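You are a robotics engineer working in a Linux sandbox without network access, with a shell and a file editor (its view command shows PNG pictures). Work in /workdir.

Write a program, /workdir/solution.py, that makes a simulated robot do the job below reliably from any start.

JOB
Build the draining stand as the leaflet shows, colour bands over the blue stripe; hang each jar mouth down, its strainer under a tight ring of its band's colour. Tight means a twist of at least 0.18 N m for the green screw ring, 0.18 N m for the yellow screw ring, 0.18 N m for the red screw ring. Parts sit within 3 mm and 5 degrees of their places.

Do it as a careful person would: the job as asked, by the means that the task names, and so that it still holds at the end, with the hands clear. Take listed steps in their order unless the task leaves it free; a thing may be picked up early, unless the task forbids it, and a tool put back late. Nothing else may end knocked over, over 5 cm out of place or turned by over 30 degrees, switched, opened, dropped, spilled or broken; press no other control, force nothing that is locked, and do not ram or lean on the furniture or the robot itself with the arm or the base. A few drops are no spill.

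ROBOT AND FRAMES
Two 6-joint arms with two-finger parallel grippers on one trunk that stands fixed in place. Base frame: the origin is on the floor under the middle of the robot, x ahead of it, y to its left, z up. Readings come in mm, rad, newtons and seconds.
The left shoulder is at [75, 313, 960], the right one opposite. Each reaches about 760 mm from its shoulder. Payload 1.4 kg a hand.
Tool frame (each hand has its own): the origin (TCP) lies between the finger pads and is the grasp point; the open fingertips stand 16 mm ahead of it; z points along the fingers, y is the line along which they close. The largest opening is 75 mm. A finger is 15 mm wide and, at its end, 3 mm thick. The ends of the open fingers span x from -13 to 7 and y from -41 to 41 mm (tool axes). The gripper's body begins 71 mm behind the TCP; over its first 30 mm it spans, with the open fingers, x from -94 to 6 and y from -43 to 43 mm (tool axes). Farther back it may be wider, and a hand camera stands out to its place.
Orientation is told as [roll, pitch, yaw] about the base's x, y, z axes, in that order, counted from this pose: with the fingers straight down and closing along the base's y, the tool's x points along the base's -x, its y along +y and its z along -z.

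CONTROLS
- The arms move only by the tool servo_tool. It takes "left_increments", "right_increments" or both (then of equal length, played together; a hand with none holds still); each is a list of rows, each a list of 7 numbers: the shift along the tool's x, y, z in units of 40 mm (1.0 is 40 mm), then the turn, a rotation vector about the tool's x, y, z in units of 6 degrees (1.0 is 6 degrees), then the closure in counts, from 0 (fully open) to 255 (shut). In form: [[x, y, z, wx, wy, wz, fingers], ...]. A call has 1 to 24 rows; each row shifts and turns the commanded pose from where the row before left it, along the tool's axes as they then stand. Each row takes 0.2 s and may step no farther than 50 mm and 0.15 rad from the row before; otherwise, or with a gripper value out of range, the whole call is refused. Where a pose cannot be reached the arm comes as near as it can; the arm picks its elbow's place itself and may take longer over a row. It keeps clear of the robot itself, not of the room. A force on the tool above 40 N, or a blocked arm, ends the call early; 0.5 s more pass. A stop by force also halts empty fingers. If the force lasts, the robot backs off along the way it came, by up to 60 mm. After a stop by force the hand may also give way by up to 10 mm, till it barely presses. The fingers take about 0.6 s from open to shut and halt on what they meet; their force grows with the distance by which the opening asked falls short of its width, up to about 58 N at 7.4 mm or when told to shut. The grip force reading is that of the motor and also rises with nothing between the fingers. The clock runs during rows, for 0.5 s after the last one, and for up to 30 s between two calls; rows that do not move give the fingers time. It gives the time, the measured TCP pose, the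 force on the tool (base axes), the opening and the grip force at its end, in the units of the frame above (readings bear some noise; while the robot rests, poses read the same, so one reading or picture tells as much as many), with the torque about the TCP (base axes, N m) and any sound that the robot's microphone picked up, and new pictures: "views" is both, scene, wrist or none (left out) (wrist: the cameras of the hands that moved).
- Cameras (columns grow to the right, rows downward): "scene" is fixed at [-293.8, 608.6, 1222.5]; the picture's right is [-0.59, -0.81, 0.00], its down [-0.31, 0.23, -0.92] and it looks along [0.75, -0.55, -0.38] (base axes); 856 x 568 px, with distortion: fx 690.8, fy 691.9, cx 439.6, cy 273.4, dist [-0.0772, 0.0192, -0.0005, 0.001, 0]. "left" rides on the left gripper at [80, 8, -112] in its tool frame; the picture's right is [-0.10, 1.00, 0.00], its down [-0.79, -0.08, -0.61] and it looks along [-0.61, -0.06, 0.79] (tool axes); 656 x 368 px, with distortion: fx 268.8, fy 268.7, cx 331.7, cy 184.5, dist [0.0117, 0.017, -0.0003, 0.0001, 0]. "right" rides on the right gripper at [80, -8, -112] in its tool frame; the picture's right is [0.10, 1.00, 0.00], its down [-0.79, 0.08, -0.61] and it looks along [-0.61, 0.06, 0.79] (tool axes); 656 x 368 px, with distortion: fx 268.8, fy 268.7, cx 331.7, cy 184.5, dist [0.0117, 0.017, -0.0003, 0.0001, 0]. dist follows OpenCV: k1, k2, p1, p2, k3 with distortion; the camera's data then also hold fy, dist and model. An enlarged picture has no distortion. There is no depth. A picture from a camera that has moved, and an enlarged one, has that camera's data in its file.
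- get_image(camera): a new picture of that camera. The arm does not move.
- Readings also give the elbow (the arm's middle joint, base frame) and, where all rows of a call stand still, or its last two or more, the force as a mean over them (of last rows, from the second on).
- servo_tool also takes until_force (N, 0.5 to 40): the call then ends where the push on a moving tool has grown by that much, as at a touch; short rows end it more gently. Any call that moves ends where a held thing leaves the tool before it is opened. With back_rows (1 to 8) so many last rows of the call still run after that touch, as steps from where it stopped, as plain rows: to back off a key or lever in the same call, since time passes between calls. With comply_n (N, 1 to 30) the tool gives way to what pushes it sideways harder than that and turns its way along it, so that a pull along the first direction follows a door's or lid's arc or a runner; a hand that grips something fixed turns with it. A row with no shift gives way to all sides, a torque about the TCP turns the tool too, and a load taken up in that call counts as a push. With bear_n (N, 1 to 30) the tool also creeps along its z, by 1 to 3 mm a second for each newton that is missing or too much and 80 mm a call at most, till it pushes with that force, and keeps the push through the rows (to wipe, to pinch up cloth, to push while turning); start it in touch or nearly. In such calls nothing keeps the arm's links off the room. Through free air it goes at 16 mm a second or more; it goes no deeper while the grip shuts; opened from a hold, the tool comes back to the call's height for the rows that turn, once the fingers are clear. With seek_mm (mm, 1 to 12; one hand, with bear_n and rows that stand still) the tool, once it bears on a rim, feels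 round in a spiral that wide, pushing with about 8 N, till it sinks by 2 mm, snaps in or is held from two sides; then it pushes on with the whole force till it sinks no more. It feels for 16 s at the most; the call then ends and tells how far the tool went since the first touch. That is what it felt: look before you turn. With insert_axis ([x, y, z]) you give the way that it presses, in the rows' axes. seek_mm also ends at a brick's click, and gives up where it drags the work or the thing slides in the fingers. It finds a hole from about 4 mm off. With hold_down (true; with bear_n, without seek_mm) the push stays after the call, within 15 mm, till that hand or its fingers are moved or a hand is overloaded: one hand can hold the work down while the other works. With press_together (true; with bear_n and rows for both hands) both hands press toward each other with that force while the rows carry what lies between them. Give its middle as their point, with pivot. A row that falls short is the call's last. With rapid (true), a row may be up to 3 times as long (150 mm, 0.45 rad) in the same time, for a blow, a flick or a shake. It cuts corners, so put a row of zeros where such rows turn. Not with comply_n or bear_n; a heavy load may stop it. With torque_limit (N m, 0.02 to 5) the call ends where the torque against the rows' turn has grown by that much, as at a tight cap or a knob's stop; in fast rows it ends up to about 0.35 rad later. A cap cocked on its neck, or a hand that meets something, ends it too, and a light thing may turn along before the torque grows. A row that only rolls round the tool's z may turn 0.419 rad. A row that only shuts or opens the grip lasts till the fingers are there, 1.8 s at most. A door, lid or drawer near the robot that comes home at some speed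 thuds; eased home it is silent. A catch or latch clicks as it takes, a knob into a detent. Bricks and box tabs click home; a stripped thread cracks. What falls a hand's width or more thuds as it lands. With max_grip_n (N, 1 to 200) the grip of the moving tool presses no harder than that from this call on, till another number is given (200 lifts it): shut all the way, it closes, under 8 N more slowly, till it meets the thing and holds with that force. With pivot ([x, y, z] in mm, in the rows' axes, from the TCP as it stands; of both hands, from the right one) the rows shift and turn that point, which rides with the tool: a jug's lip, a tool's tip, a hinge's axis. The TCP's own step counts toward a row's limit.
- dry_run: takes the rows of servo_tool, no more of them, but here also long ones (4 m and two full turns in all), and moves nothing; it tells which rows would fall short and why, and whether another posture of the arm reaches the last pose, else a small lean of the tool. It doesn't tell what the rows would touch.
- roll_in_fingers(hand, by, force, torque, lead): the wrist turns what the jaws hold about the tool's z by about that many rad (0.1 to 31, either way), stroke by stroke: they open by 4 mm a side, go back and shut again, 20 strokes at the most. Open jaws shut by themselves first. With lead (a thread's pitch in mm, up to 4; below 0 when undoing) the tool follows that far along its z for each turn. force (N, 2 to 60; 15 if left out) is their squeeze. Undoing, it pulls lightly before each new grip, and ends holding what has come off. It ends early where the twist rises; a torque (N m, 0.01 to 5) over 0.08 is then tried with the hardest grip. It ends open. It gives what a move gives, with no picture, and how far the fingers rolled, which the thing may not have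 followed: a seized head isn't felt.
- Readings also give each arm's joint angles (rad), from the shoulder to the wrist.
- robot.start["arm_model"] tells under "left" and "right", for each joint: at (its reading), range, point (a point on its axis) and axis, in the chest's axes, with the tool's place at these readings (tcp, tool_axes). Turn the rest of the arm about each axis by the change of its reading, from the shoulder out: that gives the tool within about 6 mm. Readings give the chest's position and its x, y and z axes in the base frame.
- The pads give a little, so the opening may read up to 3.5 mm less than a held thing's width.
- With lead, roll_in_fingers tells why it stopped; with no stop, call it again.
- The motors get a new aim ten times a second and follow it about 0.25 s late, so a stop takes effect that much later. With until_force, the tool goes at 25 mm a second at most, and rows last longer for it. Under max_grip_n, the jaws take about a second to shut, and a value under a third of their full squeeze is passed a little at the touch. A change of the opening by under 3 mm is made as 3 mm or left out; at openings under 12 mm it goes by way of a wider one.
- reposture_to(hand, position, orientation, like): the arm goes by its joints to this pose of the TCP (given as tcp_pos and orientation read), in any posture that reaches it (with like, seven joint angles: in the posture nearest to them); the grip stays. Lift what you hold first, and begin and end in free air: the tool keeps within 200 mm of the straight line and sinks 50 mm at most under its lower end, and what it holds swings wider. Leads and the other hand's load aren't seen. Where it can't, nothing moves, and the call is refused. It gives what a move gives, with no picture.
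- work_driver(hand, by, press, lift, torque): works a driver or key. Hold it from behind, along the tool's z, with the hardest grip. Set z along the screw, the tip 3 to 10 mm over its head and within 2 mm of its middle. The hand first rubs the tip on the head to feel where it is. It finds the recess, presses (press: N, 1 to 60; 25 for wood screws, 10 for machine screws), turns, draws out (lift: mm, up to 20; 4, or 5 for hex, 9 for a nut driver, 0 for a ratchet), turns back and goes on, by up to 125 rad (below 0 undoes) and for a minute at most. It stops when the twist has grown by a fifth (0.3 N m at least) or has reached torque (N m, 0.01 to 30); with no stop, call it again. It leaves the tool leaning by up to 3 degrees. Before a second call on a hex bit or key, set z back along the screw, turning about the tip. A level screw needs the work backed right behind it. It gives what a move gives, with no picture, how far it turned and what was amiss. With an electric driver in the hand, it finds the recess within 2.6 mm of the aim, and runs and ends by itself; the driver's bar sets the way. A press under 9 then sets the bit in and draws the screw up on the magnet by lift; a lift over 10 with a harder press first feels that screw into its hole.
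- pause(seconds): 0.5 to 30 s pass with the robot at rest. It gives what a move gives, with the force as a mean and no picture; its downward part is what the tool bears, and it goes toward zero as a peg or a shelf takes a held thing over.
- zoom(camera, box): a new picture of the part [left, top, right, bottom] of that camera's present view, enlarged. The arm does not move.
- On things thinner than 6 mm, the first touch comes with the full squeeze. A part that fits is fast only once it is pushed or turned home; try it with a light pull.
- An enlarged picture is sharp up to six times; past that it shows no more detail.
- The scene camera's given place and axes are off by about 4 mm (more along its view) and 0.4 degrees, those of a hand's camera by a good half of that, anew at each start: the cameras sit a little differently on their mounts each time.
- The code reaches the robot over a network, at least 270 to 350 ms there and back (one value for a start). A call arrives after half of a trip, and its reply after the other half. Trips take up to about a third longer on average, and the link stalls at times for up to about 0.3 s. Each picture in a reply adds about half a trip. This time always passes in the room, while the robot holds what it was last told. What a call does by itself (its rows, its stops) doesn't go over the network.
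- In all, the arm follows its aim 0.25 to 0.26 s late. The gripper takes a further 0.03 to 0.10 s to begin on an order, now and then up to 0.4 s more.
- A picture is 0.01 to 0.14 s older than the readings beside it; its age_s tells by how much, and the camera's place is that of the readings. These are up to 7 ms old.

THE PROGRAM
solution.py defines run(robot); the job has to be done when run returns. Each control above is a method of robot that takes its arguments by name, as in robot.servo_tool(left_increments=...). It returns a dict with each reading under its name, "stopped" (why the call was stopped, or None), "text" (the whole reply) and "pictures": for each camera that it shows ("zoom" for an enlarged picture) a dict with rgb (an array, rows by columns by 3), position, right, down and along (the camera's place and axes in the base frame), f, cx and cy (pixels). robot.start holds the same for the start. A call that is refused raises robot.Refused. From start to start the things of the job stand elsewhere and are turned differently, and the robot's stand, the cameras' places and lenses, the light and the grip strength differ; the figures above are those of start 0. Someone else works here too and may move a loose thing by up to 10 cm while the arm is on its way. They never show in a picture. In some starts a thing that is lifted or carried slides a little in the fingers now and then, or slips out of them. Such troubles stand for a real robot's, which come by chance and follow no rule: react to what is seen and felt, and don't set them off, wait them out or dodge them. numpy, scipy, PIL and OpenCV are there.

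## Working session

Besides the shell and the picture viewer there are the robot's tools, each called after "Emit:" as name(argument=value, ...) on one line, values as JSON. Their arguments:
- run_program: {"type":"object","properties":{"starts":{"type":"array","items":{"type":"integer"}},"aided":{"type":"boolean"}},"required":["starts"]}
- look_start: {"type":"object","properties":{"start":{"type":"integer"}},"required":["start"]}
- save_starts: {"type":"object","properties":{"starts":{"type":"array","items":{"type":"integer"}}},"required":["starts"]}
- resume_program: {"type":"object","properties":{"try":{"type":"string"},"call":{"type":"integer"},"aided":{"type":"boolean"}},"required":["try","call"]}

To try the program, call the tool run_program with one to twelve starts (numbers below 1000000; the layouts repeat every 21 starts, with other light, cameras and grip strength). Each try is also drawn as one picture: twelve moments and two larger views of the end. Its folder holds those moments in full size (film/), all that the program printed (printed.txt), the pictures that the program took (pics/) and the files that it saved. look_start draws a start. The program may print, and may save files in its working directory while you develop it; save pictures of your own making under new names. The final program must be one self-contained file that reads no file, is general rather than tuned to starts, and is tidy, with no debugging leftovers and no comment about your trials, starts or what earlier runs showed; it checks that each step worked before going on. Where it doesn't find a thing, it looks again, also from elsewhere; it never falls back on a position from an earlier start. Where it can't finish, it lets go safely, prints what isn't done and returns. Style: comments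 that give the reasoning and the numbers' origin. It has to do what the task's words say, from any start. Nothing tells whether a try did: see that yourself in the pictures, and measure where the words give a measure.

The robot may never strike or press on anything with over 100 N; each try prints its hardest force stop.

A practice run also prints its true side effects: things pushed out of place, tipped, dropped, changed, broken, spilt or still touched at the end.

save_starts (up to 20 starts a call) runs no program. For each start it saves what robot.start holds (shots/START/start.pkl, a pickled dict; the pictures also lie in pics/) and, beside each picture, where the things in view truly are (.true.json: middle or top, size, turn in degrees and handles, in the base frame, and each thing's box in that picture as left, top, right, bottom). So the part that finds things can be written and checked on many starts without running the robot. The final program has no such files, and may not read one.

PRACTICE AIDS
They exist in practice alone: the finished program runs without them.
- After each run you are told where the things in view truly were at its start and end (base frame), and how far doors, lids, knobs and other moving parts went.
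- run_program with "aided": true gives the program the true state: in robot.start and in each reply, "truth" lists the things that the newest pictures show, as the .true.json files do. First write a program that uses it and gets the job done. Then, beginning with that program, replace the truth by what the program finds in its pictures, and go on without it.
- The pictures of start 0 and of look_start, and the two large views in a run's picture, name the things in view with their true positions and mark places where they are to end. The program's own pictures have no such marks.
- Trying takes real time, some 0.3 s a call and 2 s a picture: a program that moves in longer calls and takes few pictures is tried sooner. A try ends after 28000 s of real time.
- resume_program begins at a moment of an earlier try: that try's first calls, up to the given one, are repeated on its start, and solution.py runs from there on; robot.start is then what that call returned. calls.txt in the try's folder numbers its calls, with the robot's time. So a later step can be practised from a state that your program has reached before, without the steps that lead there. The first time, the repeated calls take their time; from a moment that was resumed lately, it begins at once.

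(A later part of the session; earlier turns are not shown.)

View /workdir/view/a.png

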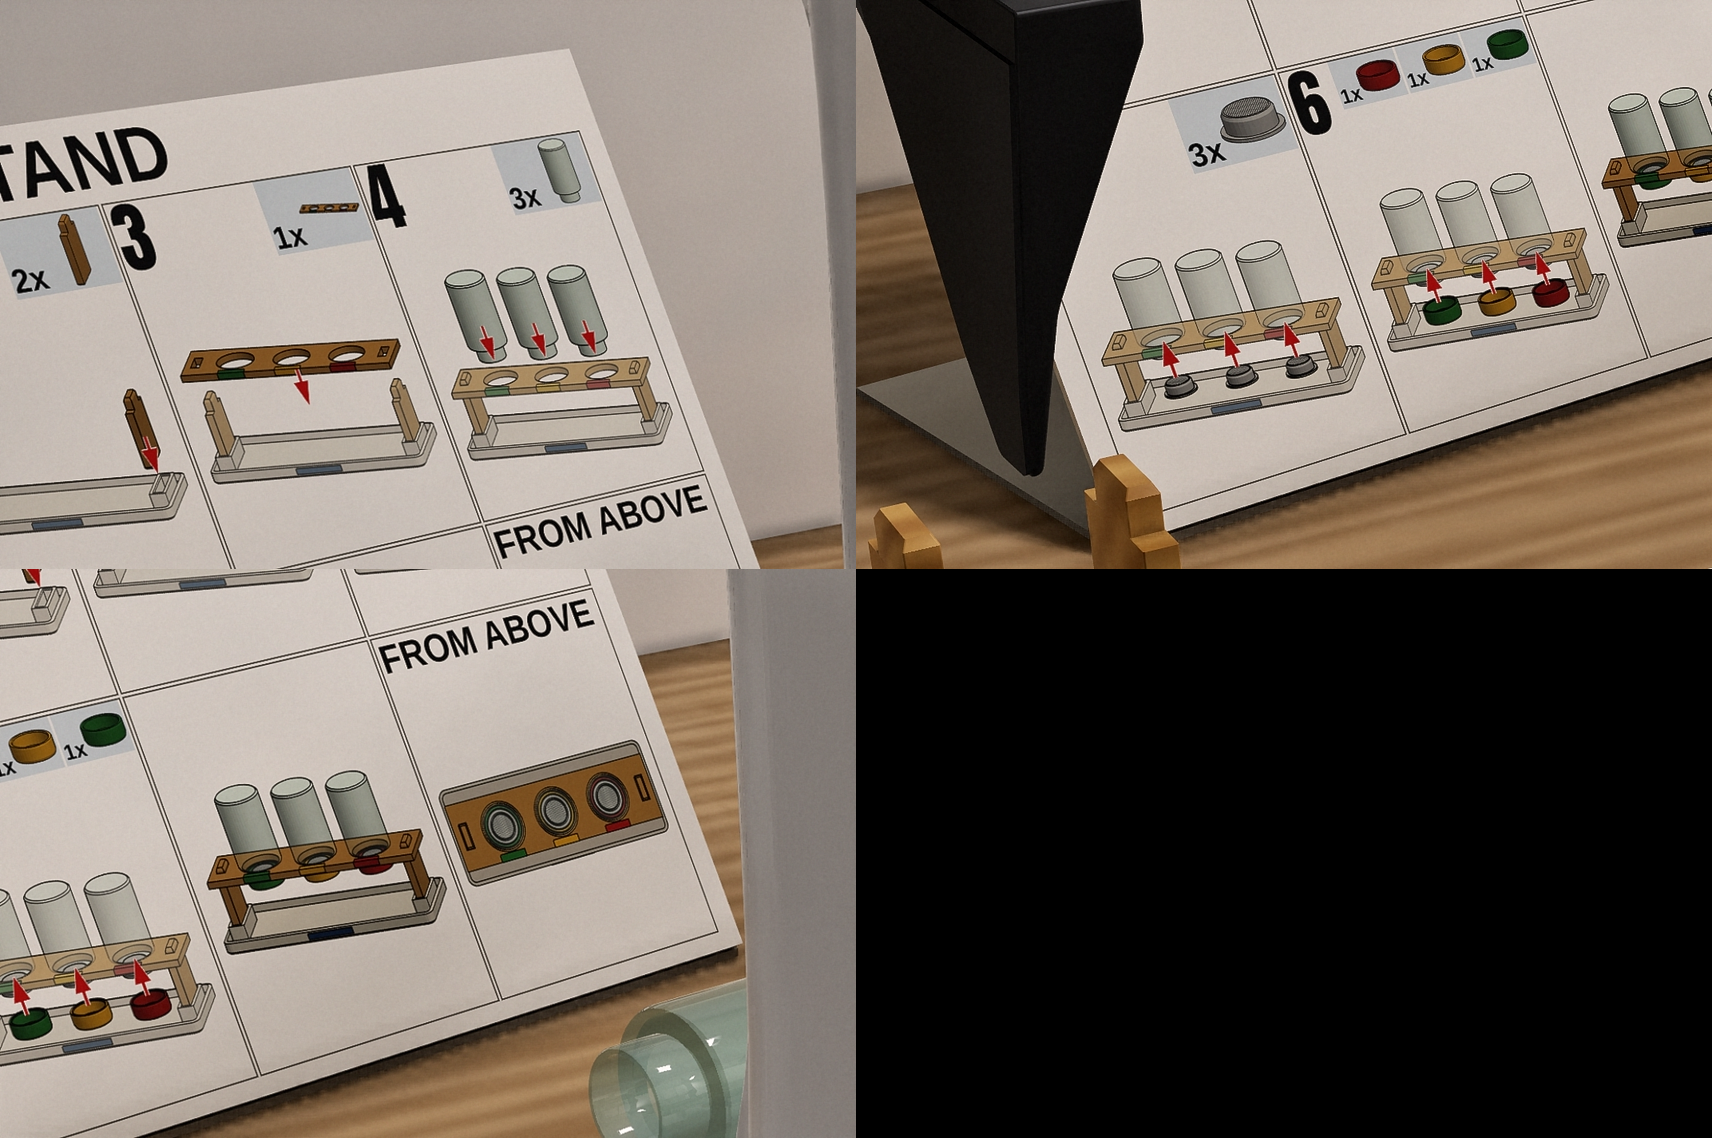

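Emit:
run_program(starts=[147,150,154,158,160,161,162,163,165,157,155,166])

```text
start 147: the program ran to its end; ended at 1711 s after 1042 calls; force stops 0; side effects: none; picture: runs/034_start147/film.png
truly, at the start (base frame, mm): drip dish middle [540.0, 90.0, 746.0], turned -90.0 degrees; holed bar middle [513.0, 490.0, 765.0], turned -2.0 degrees; stand leg middle [599.0, 377.0, 785.0], turned -92.0 degrees; stand leg middle [597.0, 317.0, 785.0], turned -92.0 degrees; sprouting jar middle [425.0, 72.0, 786.0], turned -129.0 degrees; mesh strainer middle [556.0, -284.0, 751.0], turned -175.0 degrees; sprouting jar middle [646.0, -256.0, 796.0], turned 46.0 degrees; mesh strainer middle [780.0, -371.0, 741.0], turned 47.0 degrees; sprouting jar middle [644.0, -43.0, 762.0], turned 4.0 degrees; mesh strainer middle [430.0, -221.0, 751.0], turned -97.0 degrees; green screw ring middle [341.0, 226.0, 743.0], turned -156.0 degrees; yellow screw ring middle [409.0, 383.0, 753.0], turned -92.0 degrees; red screw ring middle [499.0, 380.0, 753.0], turned -92.0 degrees; draining stand parts board middle [510.0, 410.0, 748.0], turned -92.0 degrees; draining stand parts board middle [508.0, -247.0, 740.0], turned -88.0 degrees; napkin middle [681.0, -494.0, 757.0], its own corners [[789.0, -496.0, 741.0], [691.0, -458.0, 735.0], [571.0, -468.0, 736.0], [660.0, -552.0, 736.0]], 16% lying open
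truly, at the end (base frame, mm): drip dish middle [540.0, 90.0, 746.0], turned -90.0 degrees; holed bar middle [540.0, 90.0, 811.0], turned -90.0 degrees; stand leg middle [540.0, -34.0, 780.0], turned -90.0 degrees; stand leg middle [539.0, 214.0, 780.0], turned -90.0 degrees; sprouting jar middle [541.0, 16.0, 848.0], turned -62.0 degrees; mesh strainer middle [539.0, 89.0, 801.0], turned 85.0 degrees; sprouting jar middle [538.0, 164.0, 848.0], turned 2.0 degrees; mesh strainer middle [539.0, 163.0, 801.0], turned 63.0 degrees; sprouting jar middle [538.0, 90.0, 848.0], turned 135.0 degrees; mesh strainer middle [542.0, 16.0, 801.0], turned -158.0 degrees; green screw ring middle [538.0, 164.0, 800.0], turned -28.0 degrees; yellow screw ring middle [538.0, 90.0, 800.0], turned -51.0 degrees; red screw ring middle [541.0, 16.0, 800.0], turned -47.0 degrees; draining stand parts board middle [510.0, 410.0, 748.0], turned -92.0 degrees
hang_jar: the strainer isn't where it was
The stand is built and all three jars hang in it.

start 150: the program ran to its end; ended at 2414 s after 1397 calls; force stops 0; side effects: none; picture: runs/034_start150/film.png
truly, at the start (base frame, mm): drip dish middle [497.0, 35.0, 746.0], turned -89.0 degrees; holed bar middle [458.0, 458.0, 765.0], turned 1.0 degrees; stand leg middle [550.0, 350.0, 785.0], turned -89.0 degrees; stand leg middle [551.0, 290.0, 785.0], turned -89.0 degrees; sprouting jar middle [670.0, -147.0, 781.0], turned -87.0 degrees; mesh strainer middle [313.0, -134.0, 751.0], turned -162.0 degrees; sprouting jar middle [414.0, -181.0, 796.0], turned -110.0 degrees; mesh strainer middle [557.0, -333.0, 751.0], turned 102.0 degrees; sprouting jar middle [544.0, -446.0, 786.0], turned -117.0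 degrees; mesh strainer middle [620.0, -284.0, 747.0], turned -79.0 degrees; green screw ring middle [377.0, 8.0, 743.0], turned 178.0 degrees; yellow screw ring middle [360.0, 346.0, 753.0], turned -89.0 degrees; red screw ring middle [450.0, 348.0, 753.0], turned -89.0 degrees; draining stand parts board middle [459.0, -261.0, 740.0], turned -90.0 degrees; napkin middle [631.0, -544.0, 757.0], its own corners [[739.0, -546.0, 741.0], [641.0, -508.0, 735.0], [521.0, -518.0, 736.0], [610.0, -602.0, 736.0]], 16% lying open; draining stand parts board middle [460.0, 378.0, 748.0], turned -89.0 degrees
truly, at the end (base frame, mm): drip dish middle [497.0, 35.0, 746.0], turned -89.0 degrees; holed bar middle [498.0, 35.0, 811.0], turned -89.0 degrees; stand leg middle [500.0, -89.0, 780.0], turned -89.0 degrees; stand leg middle [495.0, 159.0, 780.0], turned -89.0 degrees; sprouting jar middle [495.0, 109.0, 848.0], turned 91.0 degrees; mesh strainer middle [501.0, -39.0, 801.0], turned 48.0 degrees; sprouting jar middle [501.0, -39.0, 848.0], turned -150.0 degrees; mesh strainer middle [500.0, 36.0, 801.0], turned -37.0 degrees; sprouting jar middle [499.0, 36.0, 848.0], turned 106.0 degrees; mesh strainer middle [496.0, 109.0, 801.0], turned -173.0 degrees; green screw ring middle [495.0, 109.0, 800.0], turned 6.0 degrees; yellow screw ring middle [499.0, 36.0, 800.0], turned 141.0 degrees; red screw ring middle [501.0, -39.0, 800.0], turned -65.0 degrees; draining stand parts board middle [460.0, 378.0, 748.0], turned -89.0 degrees; draining stand parts board middle [459.0, -261.0, 740.0], turned -90.0 degrees
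look_closer: the left hand has met something
The stand is built and all three jars hang in it.

start 154: the program ran to its end; ended at 1705 s after 1004 calls; force stops 0; side effects: none; picture: runs/034_start154/film.png
truly, at the start (base frame, mm): drip dish middle [491.0, 71.0, 746.0], turned -91.0 degrees; holed bar middle [460.0, 505.0, 765.0], turned -1.0 degrees; stand leg middle [547.0, 392.0, 785.0], turned -91.0 degrees; stand leg middle [546.0, 332.0, 785.0], turned -91.0 degrees; sprouting jar middle [610.0, 43.0, 786.0], turned 123.0 degrees; mesh strainer middle [310.0, -226.0, 751.0], turned 119.0 degrees; sprouting jar middle [647.0, -204.0, 762.0], turned 86.0 degrees; mesh strainer middle [368.0, -4.0, 741.0], turned 161.0 degrees; sprouting jar middle [494.0, -175.0, 796.0], turned 142.0 degrees; mesh strainer middle [408.0, -399.0, 748.0], turned -96.0 degrees; green screw ring middle [379.0, 262.0, 743.0], turned -41.0 degrees; yellow screw ring middle [357.0, 397.0, 753.0], turned -91.0 degrees; red screw ring middle [447.0, 395.0, 753.0], turned -91.0 degrees; draining stand parts board middle [458.0, 425.0, 748.0], turned -91.0 degrees; draining stand parts board middle [435.0, -256.0, 740.0], turned -91.0 degrees
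truly, at the end (base frame, mm): drip dish middle [491.0, 71.0, 746.0], turned -91.0 degrees; holed bar middle [491.0, 71.0, 811.0], turned -92.0 degrees; stand leg middle [488.0, -53.0, 780.0], turned -91.0 degrees; stand leg middle [494.0, 195.0, 780.0], turned -91.0 degrees; sprouting jar middle [494.0, 144.0, 848.0], turned -20.0 degrees; mesh strainer middle [492.0, 70.0, 801.0], turned -164.0 degrees; sprouting jar middle [492.0, 70.0, 848.0], turned -156.0 degrees; mesh strainer middle [489.0, -2.0, 801.0], turned -143.0 degrees; sprouting jar middle [488.0, -3.0, 848.0], turned 154.0 degrees; mesh strainer middle [495.0, 144.0, 801.0], turned 171.0 degrees; green screw ring middle [494.0, 144.0, 800.0], turned -12.0 degrees; yellow screw ring middle [492.0, 70.0, 800.0], turned -6.0 degrees; red screw ring middle [488.0, -3.0, 800.0], turned 34.0 degrees; draining stand parts board middle [458.0, 425.0, 748.0], turned -91.0 degrees; draining stand parts board middle [435.0, -256.0, 740.0], turned -91.0 degrees
hang_jar: the strainer is out of reach
The stand is built and all three jars hang in it.

start 158: the program ran to its end; ended at 1915 s after 1144 calls; force stops 0; side effects: none; picture: runs/034_start158/film.png
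truly, at the start (base frame, mm): drip dish middle [483.0, 50.0, 746.0], turned -83.0 degrees; holed bar middle [455.0, 466.0, 765.0], turned -2.0 degrees; stand leg middle [540.0, 353.0, 785.0], turned -92.0 degrees; stand leg middle [538.0, 293.0, 785.0], turned -92.0 degrees; sprouting jar middle [611.0, -70.0, 786.0], turned 12.0 degrees; mesh strainer middle [406.0, -442.0, 748.0], turned 134.0 degrees; sprouting jar middle [527.0, -316.0, 796.0], turned -34.0 degrees; mesh strainer middle [465.0, -216.0, 751.0], turned 162.0 degrees; sprouting jar middle [323.0, -186.0, 796.0], turned 17.0 degrees; mesh strainer middle [320.0, -255.0, 751.0], turned -80.0 degrees; green screw ring middle [363.0, 282.0, 753.0], turned -114.0 degrees; yellow screw ring middle [350.0, 360.0, 753.0], turned -92.0 degrees; red screw ring middle [440.0, 357.0, 753.0], turned -92.0 degrees; draining stand parts board middle [460.0, -294.0, 740.0], turned -86.0 degrees; napkin middle [632.0, -543.0, 757.0], its own corners [[739.0, -546.0, 741.0], [641.0, -508.0, 735.0], [521.0, -518.0, 736.0], [611.0, -602.0, 736.0]], 16% lying open; draining stand parts board middle [451.0, 386.0, 748.0], turned -92.0 degrees
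truly, at the end (base frame, mm): drip dish middle [483.0, 50.0, 746.0], turned -83.0 degrees; holed bar middle [484.0, 50.0, 811.0], turned -83.0 degrees; stand leg middle [499.0, -73.0, 780.0], turned -83.0 degrees; stand leg middle [467.0, 173.0, 780.0], turned -83.0 degrees; sprouting jar middle [473.0, 123.0, 848.0], turned 59.0 degrees; mesh strainer middle [474.0, 122.0, 801.0], turned 4.0 degrees; sprouting jar middle [485.0, 49.0, 848.0], turned -163.0 degrees; mesh strainer middle [494.0, -24.0, 801.0], turned 67.0 degrees; sprouting jar middle [494.0, -24.0, 848.0], turned 123.0 degrees; mesh strainer middle [485.0, 49.0, 801.0], turned -39.0 degrees; green screw ring middle [473.0, 123.0, 800.0], turned 107.0 degrees; yellow screw ring middle [485.0, 49.0, 800.0], turned 50.0 degrees; red screw ring middle [494.0, -24.0, 800.0], turned 26.0 degrees; draining stand parts board middle [451.0, 386.0, 748.0], turned -92.0 degrees; draining stand parts board middle [460.0, -294.0, 740.0], turned -86.0 degrees
hang_jar: the jar isn't where it was
hang_jar: the ring isn't where it was
The stand is built and all three jars hang in it.

start 160: the program ran to its end; ended at 2039 s after 1068 calls; force stops 0; side effects: jr jar0 on the floor; picture: runs/034_start160/film.png
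truly, at the start (base frame, mm): drip dish middle [492.0, 85.0, 746.0], turned -91.0 degrees; holed bar middle [449.0, 485.0, 765.0], turned 7.0 degrees; stand leg middle [552.0, 388.0, 785.0], turned -83.0 degrees; stand leg middle [560.0, 328.0, 785.0], turned -83.0 degrees; sprouting jar middle [666.0, -142.0, 763.0], turned 92.0 degrees; mesh strainer middle [387.0, 144.0, 741.0], turned 55.0 degrees; sprouting jar middle [407.0, -238.0, 796.0], turned 132.0 degrees; mesh strainer middle [339.0, -34.0, 741.0], turned 66.0 degrees; sprouting jar middle [597.0, 1.0, 786.0], turned -5.0 degrees; mesh strainer middle [424.0, -386.0, 749.0], turned -72.0 degrees; green screw ring middle [418.0, 275.0, 753.0], turned 98.0 degrees; yellow screw ring middle [364.0, 364.0, 753.0], turned -83.0 degrees; red screw ring middle [453.0, 375.0, 753.0], turned -83.0 degrees; draining stand parts board middle [461.0, -240.0, 740.0], turned -84.0 degrees; draining stand parts board middle [459.0, 406.0, 748.0], turned -83.0 degrees
truly, at the end (base frame, mm): drip dish middle [492.0, 85.0, 746.0], turned -91.0 degrees; holed bar middle [493.0, 85.0, 811.0], turned -91.0 degrees; stand leg middle [494.0, 209.0, 780.0], turned -91.0 degrees; stand leg middle [490.0, -39.0, 780.0], turned -91.0 degrees; sprouting jar middle [444.0, -600.0, 51.0], turned -157.0 degrees; sprouting jar middle [493.0, 10.0, 848.0], turned -56.0 degrees; mesh strainer middle [444.0, -396.0, 741.0], turned -38.0 degrees; green screw ring middle [418.0, 275.0, 753.0], turned 98.0 degrees; red screw ring middle [493.0, 10.0, 800.0], turned -41.0 degrees; draining stand parts board middle [461.0, -240.0, 740.0], turned -84.0 degrees
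hang_jar: stopped in row 9 (right hand): the held thing left the tool; the commanded pose is now the measured one
hang_jar: stopped in row 1 (right hand): the held thing left the tool; the commanded pose is now the measured one
hang_jar: the strainer has moved
hang_jar: no jar can be found
hang_jar: no jar can be found
inspect: the robot has held its left arm back
hang_jar: no jar can be found
inspect: the robot has held its left arm back
finish: the left arm finds no free path
abandon: the left arm finds no free path
Not done: the green jar; taking the hands clear

start 161: the program ran to its end; ended at 1620 s after 1031 calls; force stops 0; side effects: none; picture: runs/034_start161/film.png
truly, at the start (base frame, mm): drip dish middle [540.0, 40.0, 746.0], turned -90.0 degrees; holed bar middle [525.0, 433.0, 765.0], turned -5.0 degrees; stand leg middle [606.0, 316.0, 785.0], turned -95.0 degrees; stand leg middle [601.0, 256.0, 785.0], turned -95.0 degrees; sprouting jar middle [656.0, -223.0, 796.0], turned 176.0 degrees; mesh strainer middle [650.0, -86.0, 741.0], turned 123.0 degrees; sprouting jar middle [441.0, -450.0, 790.0], turned -51.0 degrees; mesh strainer middle [367.0, -198.0, 751.0], turned -109.0 degrees; sprouting jar middle [744.0, -335.0, 762.0], turned 93.0 degrees; mesh strainer middle [434.0, -348.0, 751.0], turned -175.0 degrees; green screw ring middle [438.0, -72.0, 743.0], turned 50.0 degrees; yellow screw ring middle [416.0, 331.0, 753.0], turned -95.0 degrees; red screw ring middle [506.0, 324.0, 753.0], turned -95.0 degrees; draining stand parts board middle [512.0, -275.0, 740.0], turned -86.0 degrees; draining stand parts board middle [518.0, 353.0, 748.0], turned -95.0 degrees
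truly, at the end (base frame, mm): drip dish middle [540.0, 40.0, 746.0], turned -90.0 degrees; holed bar middle [541.0, 39.0, 811.0], turned -90.0 degrees; stand leg middle [540.0, -84.0, 780.0], turned -90.0 degrees; stand leg middle [540.0, 164.0, 780.0], turned -90.0 degrees; sprouting jar middle [541.0, 38.0, 848.0], turned 137.0 degrees; mesh strainer middle [542.0, 112.0, 801.0], turned -87.0 degrees; sprouting jar middle [542.0, -35.0, 848.0], turned 135.0 degrees; mesh strainer middle [543.0, -35.0, 801.0], turned 80.0 degrees; sprouting jar middle [542.0, 112.0, 848.0], turned -98.0 degrees; mesh strainer middle [542.0, 38.0, 801.0], turned 28.0 degrees; green screw ring middle [542.0, 112.0, 800.0], turned -49.0 degrees; yellow screw ring middle [541.0, 38.0, 800.0], turned 6.0 degrees; red screw ring middle [542.0, -35.0, 800.0], turned 17.0 degrees; draining stand parts board middle [518.0, 353.0, 748.0], turned -95.0 degrees
The stand is built and all three jars hang in it.

start 162: the program ran to its end; ended at 1745 s after 1114 calls; force stops 0; side effects: none; picture: runs/034_start162/film.png
truly, at the start (base frame, mm): drip dish middle [511.0, 174.0, 746.0], turned -84.0 degrees; holed bar middle [502.0, 610.0, 765.0], turned 10.0 degrees; stand leg middle [609.0, 516.0, 785.0], turned -80.0 degrees; stand leg middle [619.0, 457.0, 785.0], turned -80.0 degrees; sprouting jar middle [662.0, 263.0, 786.0], turned -33.0 degrees; mesh strainer middle [381.0, 148.0, 741.0], turned 109.0 degrees; sprouting jar middle [388.0, -252.0, 796.0], turned -138.0 degrees; mesh strainer middle [383.0, -80.0, 747.0], turned 9.0 degrees; sprouting jar middle [562.0, -363.0, 762.0], turned -178.0 degrees; mesh strainer middle [566.0, -225.0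, 751.0], turned -175.0 degrees; green screw ring middle [393.0, 250.0, 743.0], turned 149.0 degrees; yellow screw ring middle [421.0, 485.0, 753.0], turned -80.0 degrees; red screw ring middle [510.0, 500.0, 753.0], turned -80.0 degrees; draining stand parts board middle [515.0, 531.0, 748.0], turned -80.0 degrees; draining stand parts board middle [537.0, -157.0, 740.0], turned -95.0 degrees; napkin middle [681.0, -394.0, 757.0], its own corners [[789.0, -396.0, 741.0], [691.0, -358.0, 735.0], [571.0, -368.0, 736.0], [660.0, -452.0, 736.0]], 16% lying open
truly, at the end (base frame, mm): drip dish middle [511.0, 174.0, 746.0], turned -84.0 degrees; holed bar middle [510.0, 174.0, 811.0], turned -84.0 degrees; stand leg middle [523.0, 51.0, 780.0], turned -84.0 degrees; stand leg middle [498.0, 298.0, 780.0], turned -84.0 degrees; sprouting jar middle [502.0, 247.0, 848.0], turned 79.0 degrees; mesh strainer middle [517.0, 101.0, 801.0], turned -92.0 degrees; sprouting jar middle [511.0, 173.0, 848.0], turned -147.0 degrees; mesh strainer middle [503.0, 247.0, 801.0], turned -90.0 degrees; sprouting jar middle [517.0, 101.0, 848.0], turned -94.0 degrees; mesh strainer middle [512.0, 173.0, 801.0], turned -91.0 degrees; green screw ring middle [502.0, 247.0, 800.0], turned 137.0 degrees; yellow screw ring middle [511.0, 173.0, 800.0], turned 39.0 degrees; red screw ring middle [517.0, 101.0, 800.0], turned 88.0 degrees; draining stand parts board middle [515.0, 531.0, 748.0], turned -80.0 degrees
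The stand is built and all three jars hang in it.

start 163: the program ran to its end; ended at 1569 s after 981 calls; force stops 0; side effects: none; picture: runs/034_start163/film.png
truly, at the start (base frame, mm): drip dish middle [443.0, 39.0, 746.0], turned -101.0 degrees; holed bar middle [427.0, 449.0, 765.0], turned -12.0 degrees; stand leg middle [493.0, 323.0, 785.0], turned -102.0 degrees; stand leg middle [481.0, 264.0, 785.0], turned -102.0 degrees; sprouting jar middle [248.0, -53.0, 786.0], turned 55.0 degrees; mesh strainer middle [526.0, -354.0, 751.0], turned -55.0 degrees; sprouting jar middle [495.0, -270.0, 796.0], turned -90.0 degrees; mesh strainer middle [268.0, -130.0, 749.0], turned -24.0 degrees; sprouting jar middle [391.0, -451.0, 786.0], turned 30.0 degrees; mesh strainer middle [569.0, -154.0, 748.0], turned 132.0 degrees; green screw ring middle [260.0, 269.0, 753.0], turned 127.0 degrees; yellow screw ring middle [307.0, 361.0, 753.0], turned -102.0 degrees; red screw ring middle [395.0, 343.0, 753.0], turned -102.0 degrees; draining stand parts board middle [411.0, 370.0, 748.0], turned -102.0 degrees; napkin middle [582.0, -543.0, 757.0], its own corners [[689.0, -546.0, 741.0], [591.0, -508.0, 735.0], [471.0, -518.0, 736.0], [561.0, -602.0, 736.0]], 16% lying open; draining stand parts board middle [410.0, -270.0, 740.0], turned -90.0 degrees
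truly, at the end (base frame, mm): drip dish middle [443.0, 39.0, 746.0], turned -101.0 degrees; holed bar middle [444.0, 38.0, 811.0], turned -101.0 degrees; stand leg middle [421.0, -83.0, 780.0], turned -101.0 degrees; stand leg middle [466.0, 160.0, 780.0], turned -100.0 degrees; sprouting jar middle [457.0, 109.0, 848.0], turned -93.0 degrees; mesh strainer middle [431.0, -36.0, 801.0], turned 12.0 degrees; sprouting jar middle [445.0, 37.0, 848.0], turned -104.0 degrees; mesh strainer middle [445.0, 37.0, 801.0], turned -146.0 degrees; sprouting jar middle [431.0, -36.0, 848.0], turned 8.0 degrees; mesh strainer middle [458.0, 109.0, 801.0], turned -77.0 degrees; green screw ring middle [457.0, 109.0, 800.0], turned 13.0 degrees; yellow screw ring middle [445.0, 37.0, 800.0], turned -103.0 degrees; red screw ring middle [431.0, -36.0, 800.0], turned -34.0 degrees; draining stand parts board middle [411.0, 371.0, 748.0], turned -102.0 degrees; draining stand parts board middle [410.0, -270.0, 740.0], turned -90.0 degrees
The stand is built and all three jars hang in it.

start 165: the program ran to its end; ended at 2029 s after 1211 calls; force stops 0; side effects: none; picture: runs/034_start165/film.png
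truly, at the start (base frame, mm): drip dish middle [488.0, 44.0, 746.0], turned -88.0 degrees; holed bar middle [484.0, 451.0, 765.0], turned -13.0 degrees; stand leg middle [547.0, 324.0, 785.0], turned -103.0 degrees; stand leg middle [533.0, 265.0, 785.0], turned -103.0 degrees; sprouting jar middle [611.0, -9.0, 786.0], turned -122.0 degrees; mesh strainer middle [536.0, -168.0, 751.0], turned -114.0 degrees; sprouting jar middle [411.0, -240.0, 796.0], turned 17.0 degrees; mesh strainer middle [312.0, -56.0, 741.0], turned 173.0 degrees; sprouting jar middle [426.0, -333.0, 796.0], turned -51.0 degrees; mesh strainer middle [356.0, -431.0, 751.0], turned 147.0 degrees; green screw ring middle [331.0, 43.0, 743.0], turned -113.0 degrees; yellow screw ring middle [362.0, 367.0, 753.0], turned -103.0 degrees; red screw ring middle [449.0, 347.0, 753.0], turned -103.0 degrees; draining stand parts board middle [466.0, 373.0, 748.0], turned -103.0 degrees; draining stand parts board middle [471.0, -294.0, 740.0], turned -87.0 degrees
truly, at the end (base frame, mm): drip dish middle [488.0, 44.0, 746.0], turned -88.0 degrees; holed bar middle [488.0, 43.0, 811.0], turned -88.0 degrees; stand leg middle [492.0, -80.0, 780.0], turned -88.0 degrees; stand leg middle [483.0, 168.0, 780.0], turned -88.0 degrees; sprouting jar middle [485.0, 117.0, 848.0], turned -111.0 degrees; mesh strainer middle [490.0, 44.0, 801.0], turned 178.0 degrees; sprouting jar middle [489.0, 44.0, 848.0], turned 23.0 degrees; mesh strainer middle [485.0, 117.0, 801.0], turned -49.0 degrees; sprouting jar middle [493.0, -31.0, 848.0], turned 107.0 degrees; mesh strainer middle [493.0, -31.0, 801.0], turned 71.0 degrees; green screw ring middle [485.0, 117.0, 800.0], turned 17.0 degrees; yellow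 screw ring middle [489.0, 44.0, 800.0], turned 20.0 degrees; red screw ring middle [493.0, -31.0, 800.0], turned -178.0 degrees; draining stand parts board middle [466.0, 373.0, 748.0], turned -103.0 degrees; draining stand parts board middle [471.0, -293.0, 740.0], turned -87.0 degrees
hang_jar: the strainer isn't where it was
hang_jar: the strainer is out of reach
hang_jar: the strainer is out of reach
The stand is built and all three jars hang in it.

start 157: the program ran to its end; ended at 1628 s after 980 calls; force stops 0; side effects: none; picture: runs/034_start157/film.png
truly, at the start (base frame, mm): drip dish middle [472.0, 40.0, 746.0], turned -96.0 degrees; holed bar middle [456.0, 425.0, 765.0], turned -1.0 degrees; stand leg middle [544.0, 313.0, 785.0], turned -91.0 degrees; stand leg middle [542.0, 253.0, 785.0], turned -91.0 degrees; sprouting jar middle [309.0, -14.0, 786.0], turned 170.0 degrees; mesh strainer middle [332.0, 70.0, 741.0], turned 148.0 degrees; sprouting jar middle [603.0, -108.0, 786.0], turned -147.0 degrees; mesh strainer middle [403.0, -204.0, 751.0], turned 105.0 degrees; sprouting jar middle [446.0, -384.0, 796.0], turned -76.0 degrees; mesh strainer middle [738.0, -368.0, 741.0], turned -96.0 degrees; green screw ring middle [507.0, 503.0, 743.0], turned -174.0 degrees; yellow screw ring middle [354.0, 317.0, 753.0], turned -91.0 degrees; red screw ring middle [444.0, 315.0, 753.0], turned -91.0 degrees; draining stand parts board middle [446.0, -269.0, 740.0], turned -93.0 degrees; draining stand parts board middle [454.0, 345.0, 748.0], turned -91.0 degrees
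truly, at the end (base frame, mm): drip dish middle [472.0, 40.0, 746.0], turned -96.0 degrees; holed bar middle [472.0, 40.0, 811.0], turned -96.0 degrees; stand leg middle [459.0, -83.0, 780.0], turned -96.0 degrees; stand leg middle [484.0, 163.0, 780.0], turned -96.0 degrees; sprouting jar middle [473.0, 39.0, 848.0], turned 13.0 degrees; mesh strainer middle [465.0, -34.0, 801.0], turned 70.0 degrees; sprouting jar middle [481.0, 114.0, 848.0], turned 104.0 degrees; mesh strainer middle [473.0, 39.0, 801.0], turned 118.0 degrees; sprouting jar middle [465.0, -35.0, 848.0], turned 2.0 degrees; mesh strainer middle [481.0, 113.0, 801.0], turned 154.0 degrees; green screw ring middle [481.0, 114.0, 800.0], turned 65.0 degrees; yellow screw ring middle [473.0, 39.0, 800.0], turned -39.0 degrees; red screw ring middle [465.0, -35.0, 800.0], turned 69.0 degrees; draining stand parts board middle [454.0, 345.0, 748.0], turned -91.0 degrees; draining stand parts board middle [446.0, -269.0, 740.0], turned -93.0 degrees
The stand is built and all three jars hang in it.

start 155: the program ran to its end; ended at 1762 s after 1073 calls; force stops 0; side effects: none; picture: runs/034_start155/film.png
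truly, at the start (base frame, mm): drip dish middle [538.0, 43.0, 746.0], turned -93.0 degrees; holed bar middle [511.0, 448.0, 765.0], turned 1.0 degrees; stand leg middle [604.0, 340.0, 785.0], turned -89.0 degrees; stand leg middle [605.0, 280.0, 785.0], turned -89.0 degrees; sprouting jar middle [639.0, -201.0, 796.0], turned 98.0 degrees; mesh strainer middle [358.0, -262.0, 751.0], turned 42.0 degrees; sprouting jar middle [413.0, -53.0, 786.0], turned -115.0 degrees; mesh strainer middle [360.0, 86.0, 741.0], turned -154.0 degrees; sprouting jar middle [387.0, -153.0, 796.0], turned -128.0 degrees; mesh strainer middle [456.0, -226.0, 751.0], turned -91.0 degrees; green screw ring middle [419.0, 165.0, 743.0], turned 0.0 degrees; yellow screw ring middle [414.0, 335.0, 753.0], turned -89.0 degrees; red screw ring middle [504.0, 337.0, 753.0], turned -89.0 degrees; draining stand parts board middle [497.0, -268.0, 740.0], turned -95.0 degrees; draining stand parts board middle [513.0, 368.0, 748.0], turned -89.0 degrees
truly, at the end (base frame, mm): drip dish middle [538.0, 43.0, 746.0], turned -93.0 degrees; holed bar middle [539.0, 43.0, 811.0], turned -93.0 degrees; stand leg middle [531.0, -81.0, 780.0], turned -94.0 degrees; stand leg middle [546.0, 166.0, 780.0], turned -93.0 degrees; sprouting jar middle [544.0, 116.0, 848.0], turned -6.0 degrees; mesh strainer middle [536.0, -32.0, 801.0], turned 140.0 degrees; sprouting jar middle [536.0, -32.0, 848.0], turned -119.0 degrees; mesh strainer middle [539.0, 42.0, 801.0], turned 134.0 degrees; sprouting jar middle [539.0, 42.0, 848.0], turned 101.0 degrees; mesh strainer middle [545.0, 116.0, 801.0], turned -71.0 degrees; green screw ring middle [544.0, 116.0, 800.0], turned -162.0 degrees; yellow screw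 ring middle [539.0, 42.0, 800.0], turned -24.0 degrees; red screw ring middle [536.0, -32.0, 800.0], turned 48.0 degrees; draining stand parts board middle [513.0, 368.0, 748.0], turned -89.0 degrees; draining stand parts board middle [497.0, -268.0, 740.0], turned -95.0 degrees
The stand is built and all three jars hang in it.

start 166: the program ran to its end; ended at 1747 s after 1063 calls; force stops 0; side effects: none; picture: runs/034_start166/film.png
truly, at the start (base frame, mm): drip dish middle [469.0, 142.0, 746.0], turned -83.0 degrees; holed bar middle [458.0, 544.0, 765.0], turned -2.0 degrees; stand leg middle [544.0, 431.0, 785.0], turned -92.0 degrees; stand leg middle [542.0, 371.0, 785.0], turned -92.0 degrees; sprouting jar middle [601.0, 6.0, 786.0], turned 147.0 degrees; mesh strainer middle [476.0, -265.0, 751.0], turned -179.0 degrees; sprouting jar middle [685.0, -167.0, 762.0], turned 97.0 degrees; mesh strainer middle [345.0, -44.0, 751.0], turned 47.0 degrees; sprouting jar middle [574.0, -270.0, 796.0], turned -94.0 degrees; mesh strainer middle [313.0, -234.0, 749.0], turned 75.0 degrees; green screw ring middle [320.0, 352.0, 753.0], turned 34.0 degrees; yellow screw ring middle [354.0, 437.0, 753.0], turned -92.0 degrees; red screw ring middle [444.0, 434.0, 753.0], turned -92.0 degrees; draining stand parts board middle [455.0, 464.0, 748.0], turned -92.0 degrees; draining stand parts board middle [467.0, -162.0, 740.0], turned -89.0 degrees; napkin middle [631.0, -443.0, 757.0], its own corners [[739.0, -446.0, 741.0], [641.0, -408.0, 735.0], [521.0, -418.0, 736.0], [611.0, -502.0, 736.0]], 16% lying open
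truly, at the end (base frame, mm): drip dish middle [469.0, 142.0, 746.0], turned -83.0 degrees; holed bar middle [469.0, 142.0, 811.0], turned -83.0 degrees; stand leg middle [485.0, 19.0, 780.0], turned -83.0 degrees; stand leg middle [454.0, 265.0, 780.0], turned -83.0 degrees; sprouting jar middle [460.0, 216.0, 848.0], turned -177.0 degrees; mesh strainer middle [479.0, 68.0, 801.0], turned 85.0 degrees; sprouting jar middle [471.0, 142.0, 848.0], turned 28.0 degrees; mesh strainer middle [471.0, 141.0, 801.0], turned -17.0 degrees; sprouting jar middle [478.0, 68.0, 848.0], turned 140.0 degrees; mesh strainer middle [460.0, 216.0, 801.0], turned 106.0 degrees; green screw ring middle [460.0, 216.0, 800.0], turned -162.0 degrees; yellow screw ring middle [471.0, 142.0, 800.0], turned 28.0 degrees; red screw ring middle [478.0, 68.0, 800.0], turned 45.0 degrees; draining stand parts board middle [455.0, 464.0, 748.0], turned -92.0 degrees
hang_jar: the jar isn't where it was
The stand is built and all three jars hang in it.
```

```bash
cd /workdir; cat dev/meas.py | head -40; cat runs/034_start160/printed.txt; cat dev/mont.py; wc -l dev/src/*
```

```text
import numpy as np,sys
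def check(n,dish,bar,legs,jars,strs,rings):
    def F(p):
        a=np.radians(p[3]); return np.array([[np.cos(a),np.sin(a)],[-np.sin(a),np.cos(a)]])
    loc=lambda f,p:F(f)@(np.array(p[:2])-f[:2])
    hole=[-74,0,74]  # green, yellow, red along the bar's x
    off=lambda f,ps,xs:max(min(np.linalg.norm(loc(f,p)-[x,0]) for x in xs) for p in ps)
    rel=lambda ps:max(min(np.linalg.norm(np.subtract(p[:2],j[:2])) for j in jars) for p in ps)
    colour=max(np.linalg.norm(loc(bar,r)-[x,0]) for r,x in zip(rings,hole))
    print(n,'legs %.1f bar %.1f/%d deg  jar-in-bar %.1f (in dish frame %.1f) ring-at-band %.1f ring-on-jar %.1f strainer-on-jar %.1f'%(off(dish,legs,(-124,124)),off(dish,[bar],(0,)),bar[3]-dish[3],off(bar,jars,hole),off(dish,jars,hole),colour,rel(rings),rel(strs)))
D={127:((403,39,0,-90),(403,38,0,-90),[(402,-85),(403,162)],[(405,112),(403,38),(403,-35)],[(404,37),(405,112),(403,-35)],[(405,112),(403,38),(403,-35)]),
128:((440,140,0,-90),(441,140,0,-90),[(440,16),(440,264)],[(441,213),(442,66),(442,140)],[(441,213),(442,65),(442,140)],[(441,213),(442,140),(442,66)]),
130:((407,143,0,-100),(408,142,0,-100),[(429,265),(386,21)],[(422,216),(396,69),(409,142)],[(422,216),(396,70),(410,142)],[(422,216),(409,142),(396,69)]),
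131:((407,94,0,-81),(407,94,0,-82),[(425,-29),(388,217)],[(397,167),(419,19),(407,93)],[(419,20),(407,92),(397,167)],[(397,167),(407,93),(419,19)]),
132:((525,186,0,-96),(526,185,0,-96),[(513,63),(538,309)],[(526,186),(520,113),(534,258)],[(520,113),(535,258),(526,185)],[(534,258),(526,186),(520,113)]),
134:((539,42,0,-94),(539,42,0,-94),[(531,-82),(547,166)],[(545,115),(535,-33),(540,41)],[(545,115),(536,-33),(540,41)],[(545,115),(540,41),(535,-33)]),
135:((490,140,0,-90),(490,140,0,-90),[(490,16),(490,264)],[(491,214),(489,140),(489,67)],[(491,214),(490,67),(490,140)],[(491,214),(489,140),(489,67)]),
136:((472,40,0,-96),(473,40,0,-96),[(461,-84),(485,163)],[(466,-34),(481,114),(473,39)],[(467,-34),(474,39),(481,114)],[(481,114),(473,39),(466,-34)]),
138:((454,142,0,-82),(454,142,0,-83),[(471,19),(438,265)],[(446,214),(463,68),(455,143)],[(463,69),(446,214),(455,142)],[(446,214),(455,143),(463,68)]),
143:((527,44,0,-86),(527,43,0,-87),[(535,-80),(519,167)],[(527,43),(532,-31),(523,117)],[(524,117),(532,-31),(528,43)],[(523,117),(527,43),(532,-31)]),
145:((469,142,0,-83),(470,142,0,-83),[(485,19),(454,265)],[(460,214),(471,141),(480,68)],[(480,68),(472,141),(461,214)],[(460,214),(471,141),(480,68)]),
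146:((420,42,0,-94),(420,42,0,-95),[(410,-82),(430,166)],[(427,115),(420,41),(415,-31)],[(428,115),(415,-31),(420,41)],[(427,115),(420,41),(415,-31)])}
if __name__=='__main__':
    for n,d in D.items(): check(n,*d)
hang_jar: stopped in row 9 (right hand): the held thing left the tool; the commanded pose is now the measured one
hang_jar: stopped in row 1 (right hand): the held thing left the tool; the commanded pose is now the measured one
hang_jar: the strainer has moved
hang_jar: no jar can be found
hang_jar: no jar can be found
inspect: the robot has held its left arm back
hang_jar: no jar can be found
inspect: the robot has held its left arm back
finish: the left arm finds no free path
abandon: the left arm finds no free path
Not done: the green jar; taking the hands clear
import cv2,numpy as np,sys
fs=sys.argv[2:]; ims=[]
for f in fs:
    im=cv2.imread('/workdir/runs/%s/pics/%s.png'%(sys.argv[1],f)); im=cv2.resize(im,(432,243)); cv2.putText(im,f,(5,18),0,0.6,(0,0,255),2); ims.append(im)
ims+=[0*ims[0]]*(-len(ims)%3)
cv2.imwrite('/workdir/view/a.png',np.vstack([np.hstack(ims[i:i+3]) for i in range(0,len(ims),3)]))
   104 dev/src/10_geometry.py
    61 dev/src/20_kinematics.py
   239 dev/src/30_shapes.py
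   109 dev/src/40_arm.py
   262 dev/src/50_pictures.py
   113 dev/src/60_estimate.py
   334 dev/src/70_finding.py
   274 dev/src/80_planning.py
   149 dev/src/85_motion.py
   494 dev/src/90_handling.py
   140 dev/src/92_searching.py
   396 dev/src/95_job.py
  2675 total
```

View /workdir/runs/034_start160/film.png

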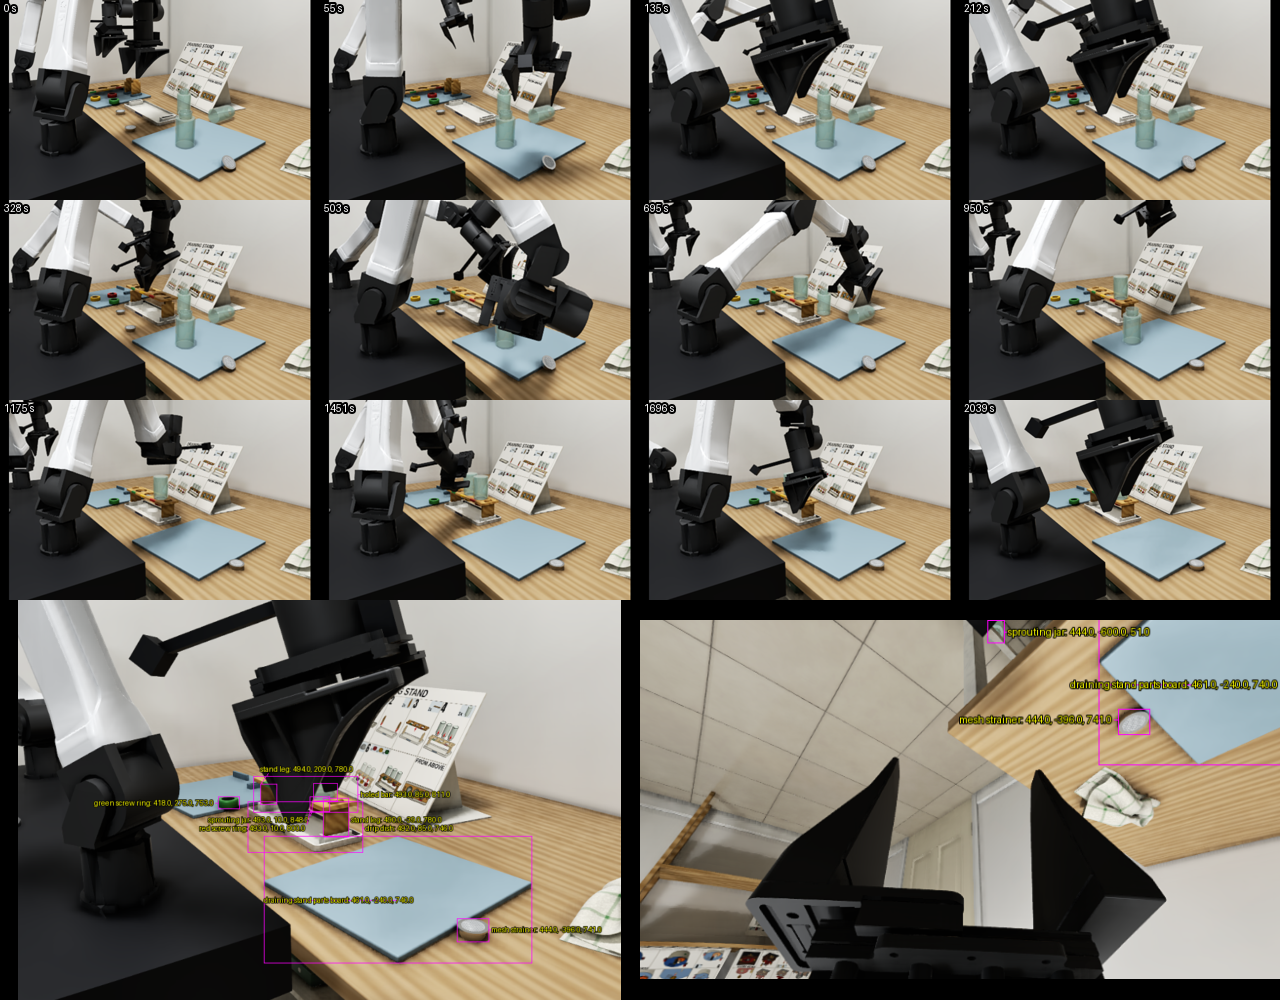

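```bash
cd /workdir; awk '$2>640 && $2<960' runs/034_start160/calls.txt | awk '{printf "%s:%s:%s ", $1,$2,substr($4,1,5)}'; echo; ls runs/034_start160/pics | grep png | sed 's/.png//' | sort -n | awk -F_ '$1>370 && $1<560' | tr '\n' ' '
```

```text
363:644.1:servo 364:645.5:pause 365:645.8:get_i 366:646.3:get_i 367:648.0:pause 368:648.3:zoom 369:648.8:zoom 370:651.2:servo 371:652.6:pause 372:652.9:zoom 373:653.4:zoom 374:654.9:servo 375:656.1:servo 376:657.4:servo 377:658.6:servo 378:659.8:servo 379:661.1:servo 380:662.1:servo 381:663.2:servo 382:664.2:servo 383:665.3:servo 384:666.3:servo 385:667.4:servo 386:668.4:servo 387:669.4:servo 388:670.5:servo 389:671.5:servo 390:672.9:servo 391:674.8:servo 392:676.1:pause 393:676.4:get_i 394:676.9:get_i 395:678.6:pause 396:678.9:zoom 397:679.4:zoom 398:687.3:servo 399:691.2:servo 400:692.5:pause 401:692.8:get_i 402:694.7:pause 403:695.0:zoom 404:696.9:servo 405:698.7:servo 406:700.0:servo 407:701.2:servo 408:702.4:servo 409:703.7:servo 410:704.9:servo 411:706.1:servo 412:707.9:servo 413:710.7:servo 414:712.0:pause 415:712.4:get_i 416:716.2:servo 417:719.6:servo 418:721.0:pause 419:721.3:get_i 420:722.9:pause 421:723.2:zoom 422:725.4:servo 423:726.7:servo 424:728.0:pause 425:728.3:zoom 426:729.8:servo 427:731.0:servo 428:732.2:servo 429:733.5:servo 430:734.5:servo 431:735.5:servo 432:736.6:servo 433:737.6:servo 434:738.9:servo 435:740.3:servo 436:742.1:servo 437:743.4:pause 438:743.8:get_i 439:745.7:pause 440:746.0:zoom 441:747.6:servo 442:751.3:servo 443:752.6:pause 444:753.0:get_i 445:754.9:pause 446:755.2:zoom 447:756.9:servo 448:758.7:servo 449:760.0:servo 450:761.7:servo 451:764.8:servo 452:766.6:pause 453:767.4:servo 454:769.2:pause 455:770.3:servo 456:771.3:servo 457:772.6:servo 458:774.1:servo 459:777.8:servo 460:779.1:pause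 461:779.5:get_i 462:781.1:servo 463:785.7:servo 464:789.9:servo 465:791.2:pause 466:791.6:get_i 467:795.9:servo 468:797.3:pause 469:797.6:get_i 470:803.6:servo 471:805.0:pause 472:805.3:get_i 473:810.5:servo 474:811.8:pause 475:812.1:get_i 476:817.4:servo 477:818.8:pause 478:819.1:get_i 479:823.8:servo 480:825.1:pause 481:825.5:get_i 482:828.9:servo 483:830.2:pause 484:830.5:get_i 485:835.9:servo 486:837.3:pause 487:837.6:get_i 488:842.0:servo 489:843.4:pause 490:843.7:get_i 491:851.3:servo 492:855.6:servo 493:856.9:pause 494:857.2:get_i 495:858.9:pause 496:859.2:zoom 497:861.0:servo 498:862.9:servo 499:864.1:servo 500:865.4:servo 501:866.6:servo 502:867.8:servo 503:869.1:servo 504:870.3:servo 505:871.5:servo 506:872.8:servo 507:874.0:servo 508:875.7:servo 509:878.4:servo 510:879.7:pause 511:880.0:get_i 512:885.5:servo 513:886.8:pause 514:887.1:get_i 515:888.7:pause 516:889.0:zoom 517:891.1:servo 518:892.4:pause 519:892.8:zoom 520:894.2:servo 521:895.4:servo 522:896.7:servo 523:897.9:servo 524:899.1:servo 525:900.4:servo 526:901.4:servo 527:902.6:servo 528:903.7:servo 529:904.9:servo 530:906.4:servo 531:908.2:servo 532:909.5:pause 533:909.9:get_i 534:911.5:pause 535:911.8:zoom 536:914.8:servo 537:918.3:servo 538:921.7:servo 539:925.9:servo 540:929.8:servo 541:931.1:pause 542:931.4:get_i 543:931.9:get_i 544:934.2:pause 545:935.3:servo 546:936.3:servo 547:942.1:servo 548:946.2:servo 549:950.1:servo 550:953.5:servo 551:954.8:pause 552:955.1:get_i 553:956.7:pause 554:957.0:zoom 555:958.9:servo 
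371_zoom 375_zoom 376_zoom 407_left 408_right 410_zoom 411_zoom 414_zoom 415_zoom 436_left 437_right 439_zoom 440_zoom 444_right 447_zoom 459_right 463_right 465_zoom 469_zoom 483_right 485_zoom 489_right 491_zoom 507_right 512_left 515_right 518_left 521_right 525_left 528_right 531_left 534_left 537_right 542_right 544_zoom 559_right 
```

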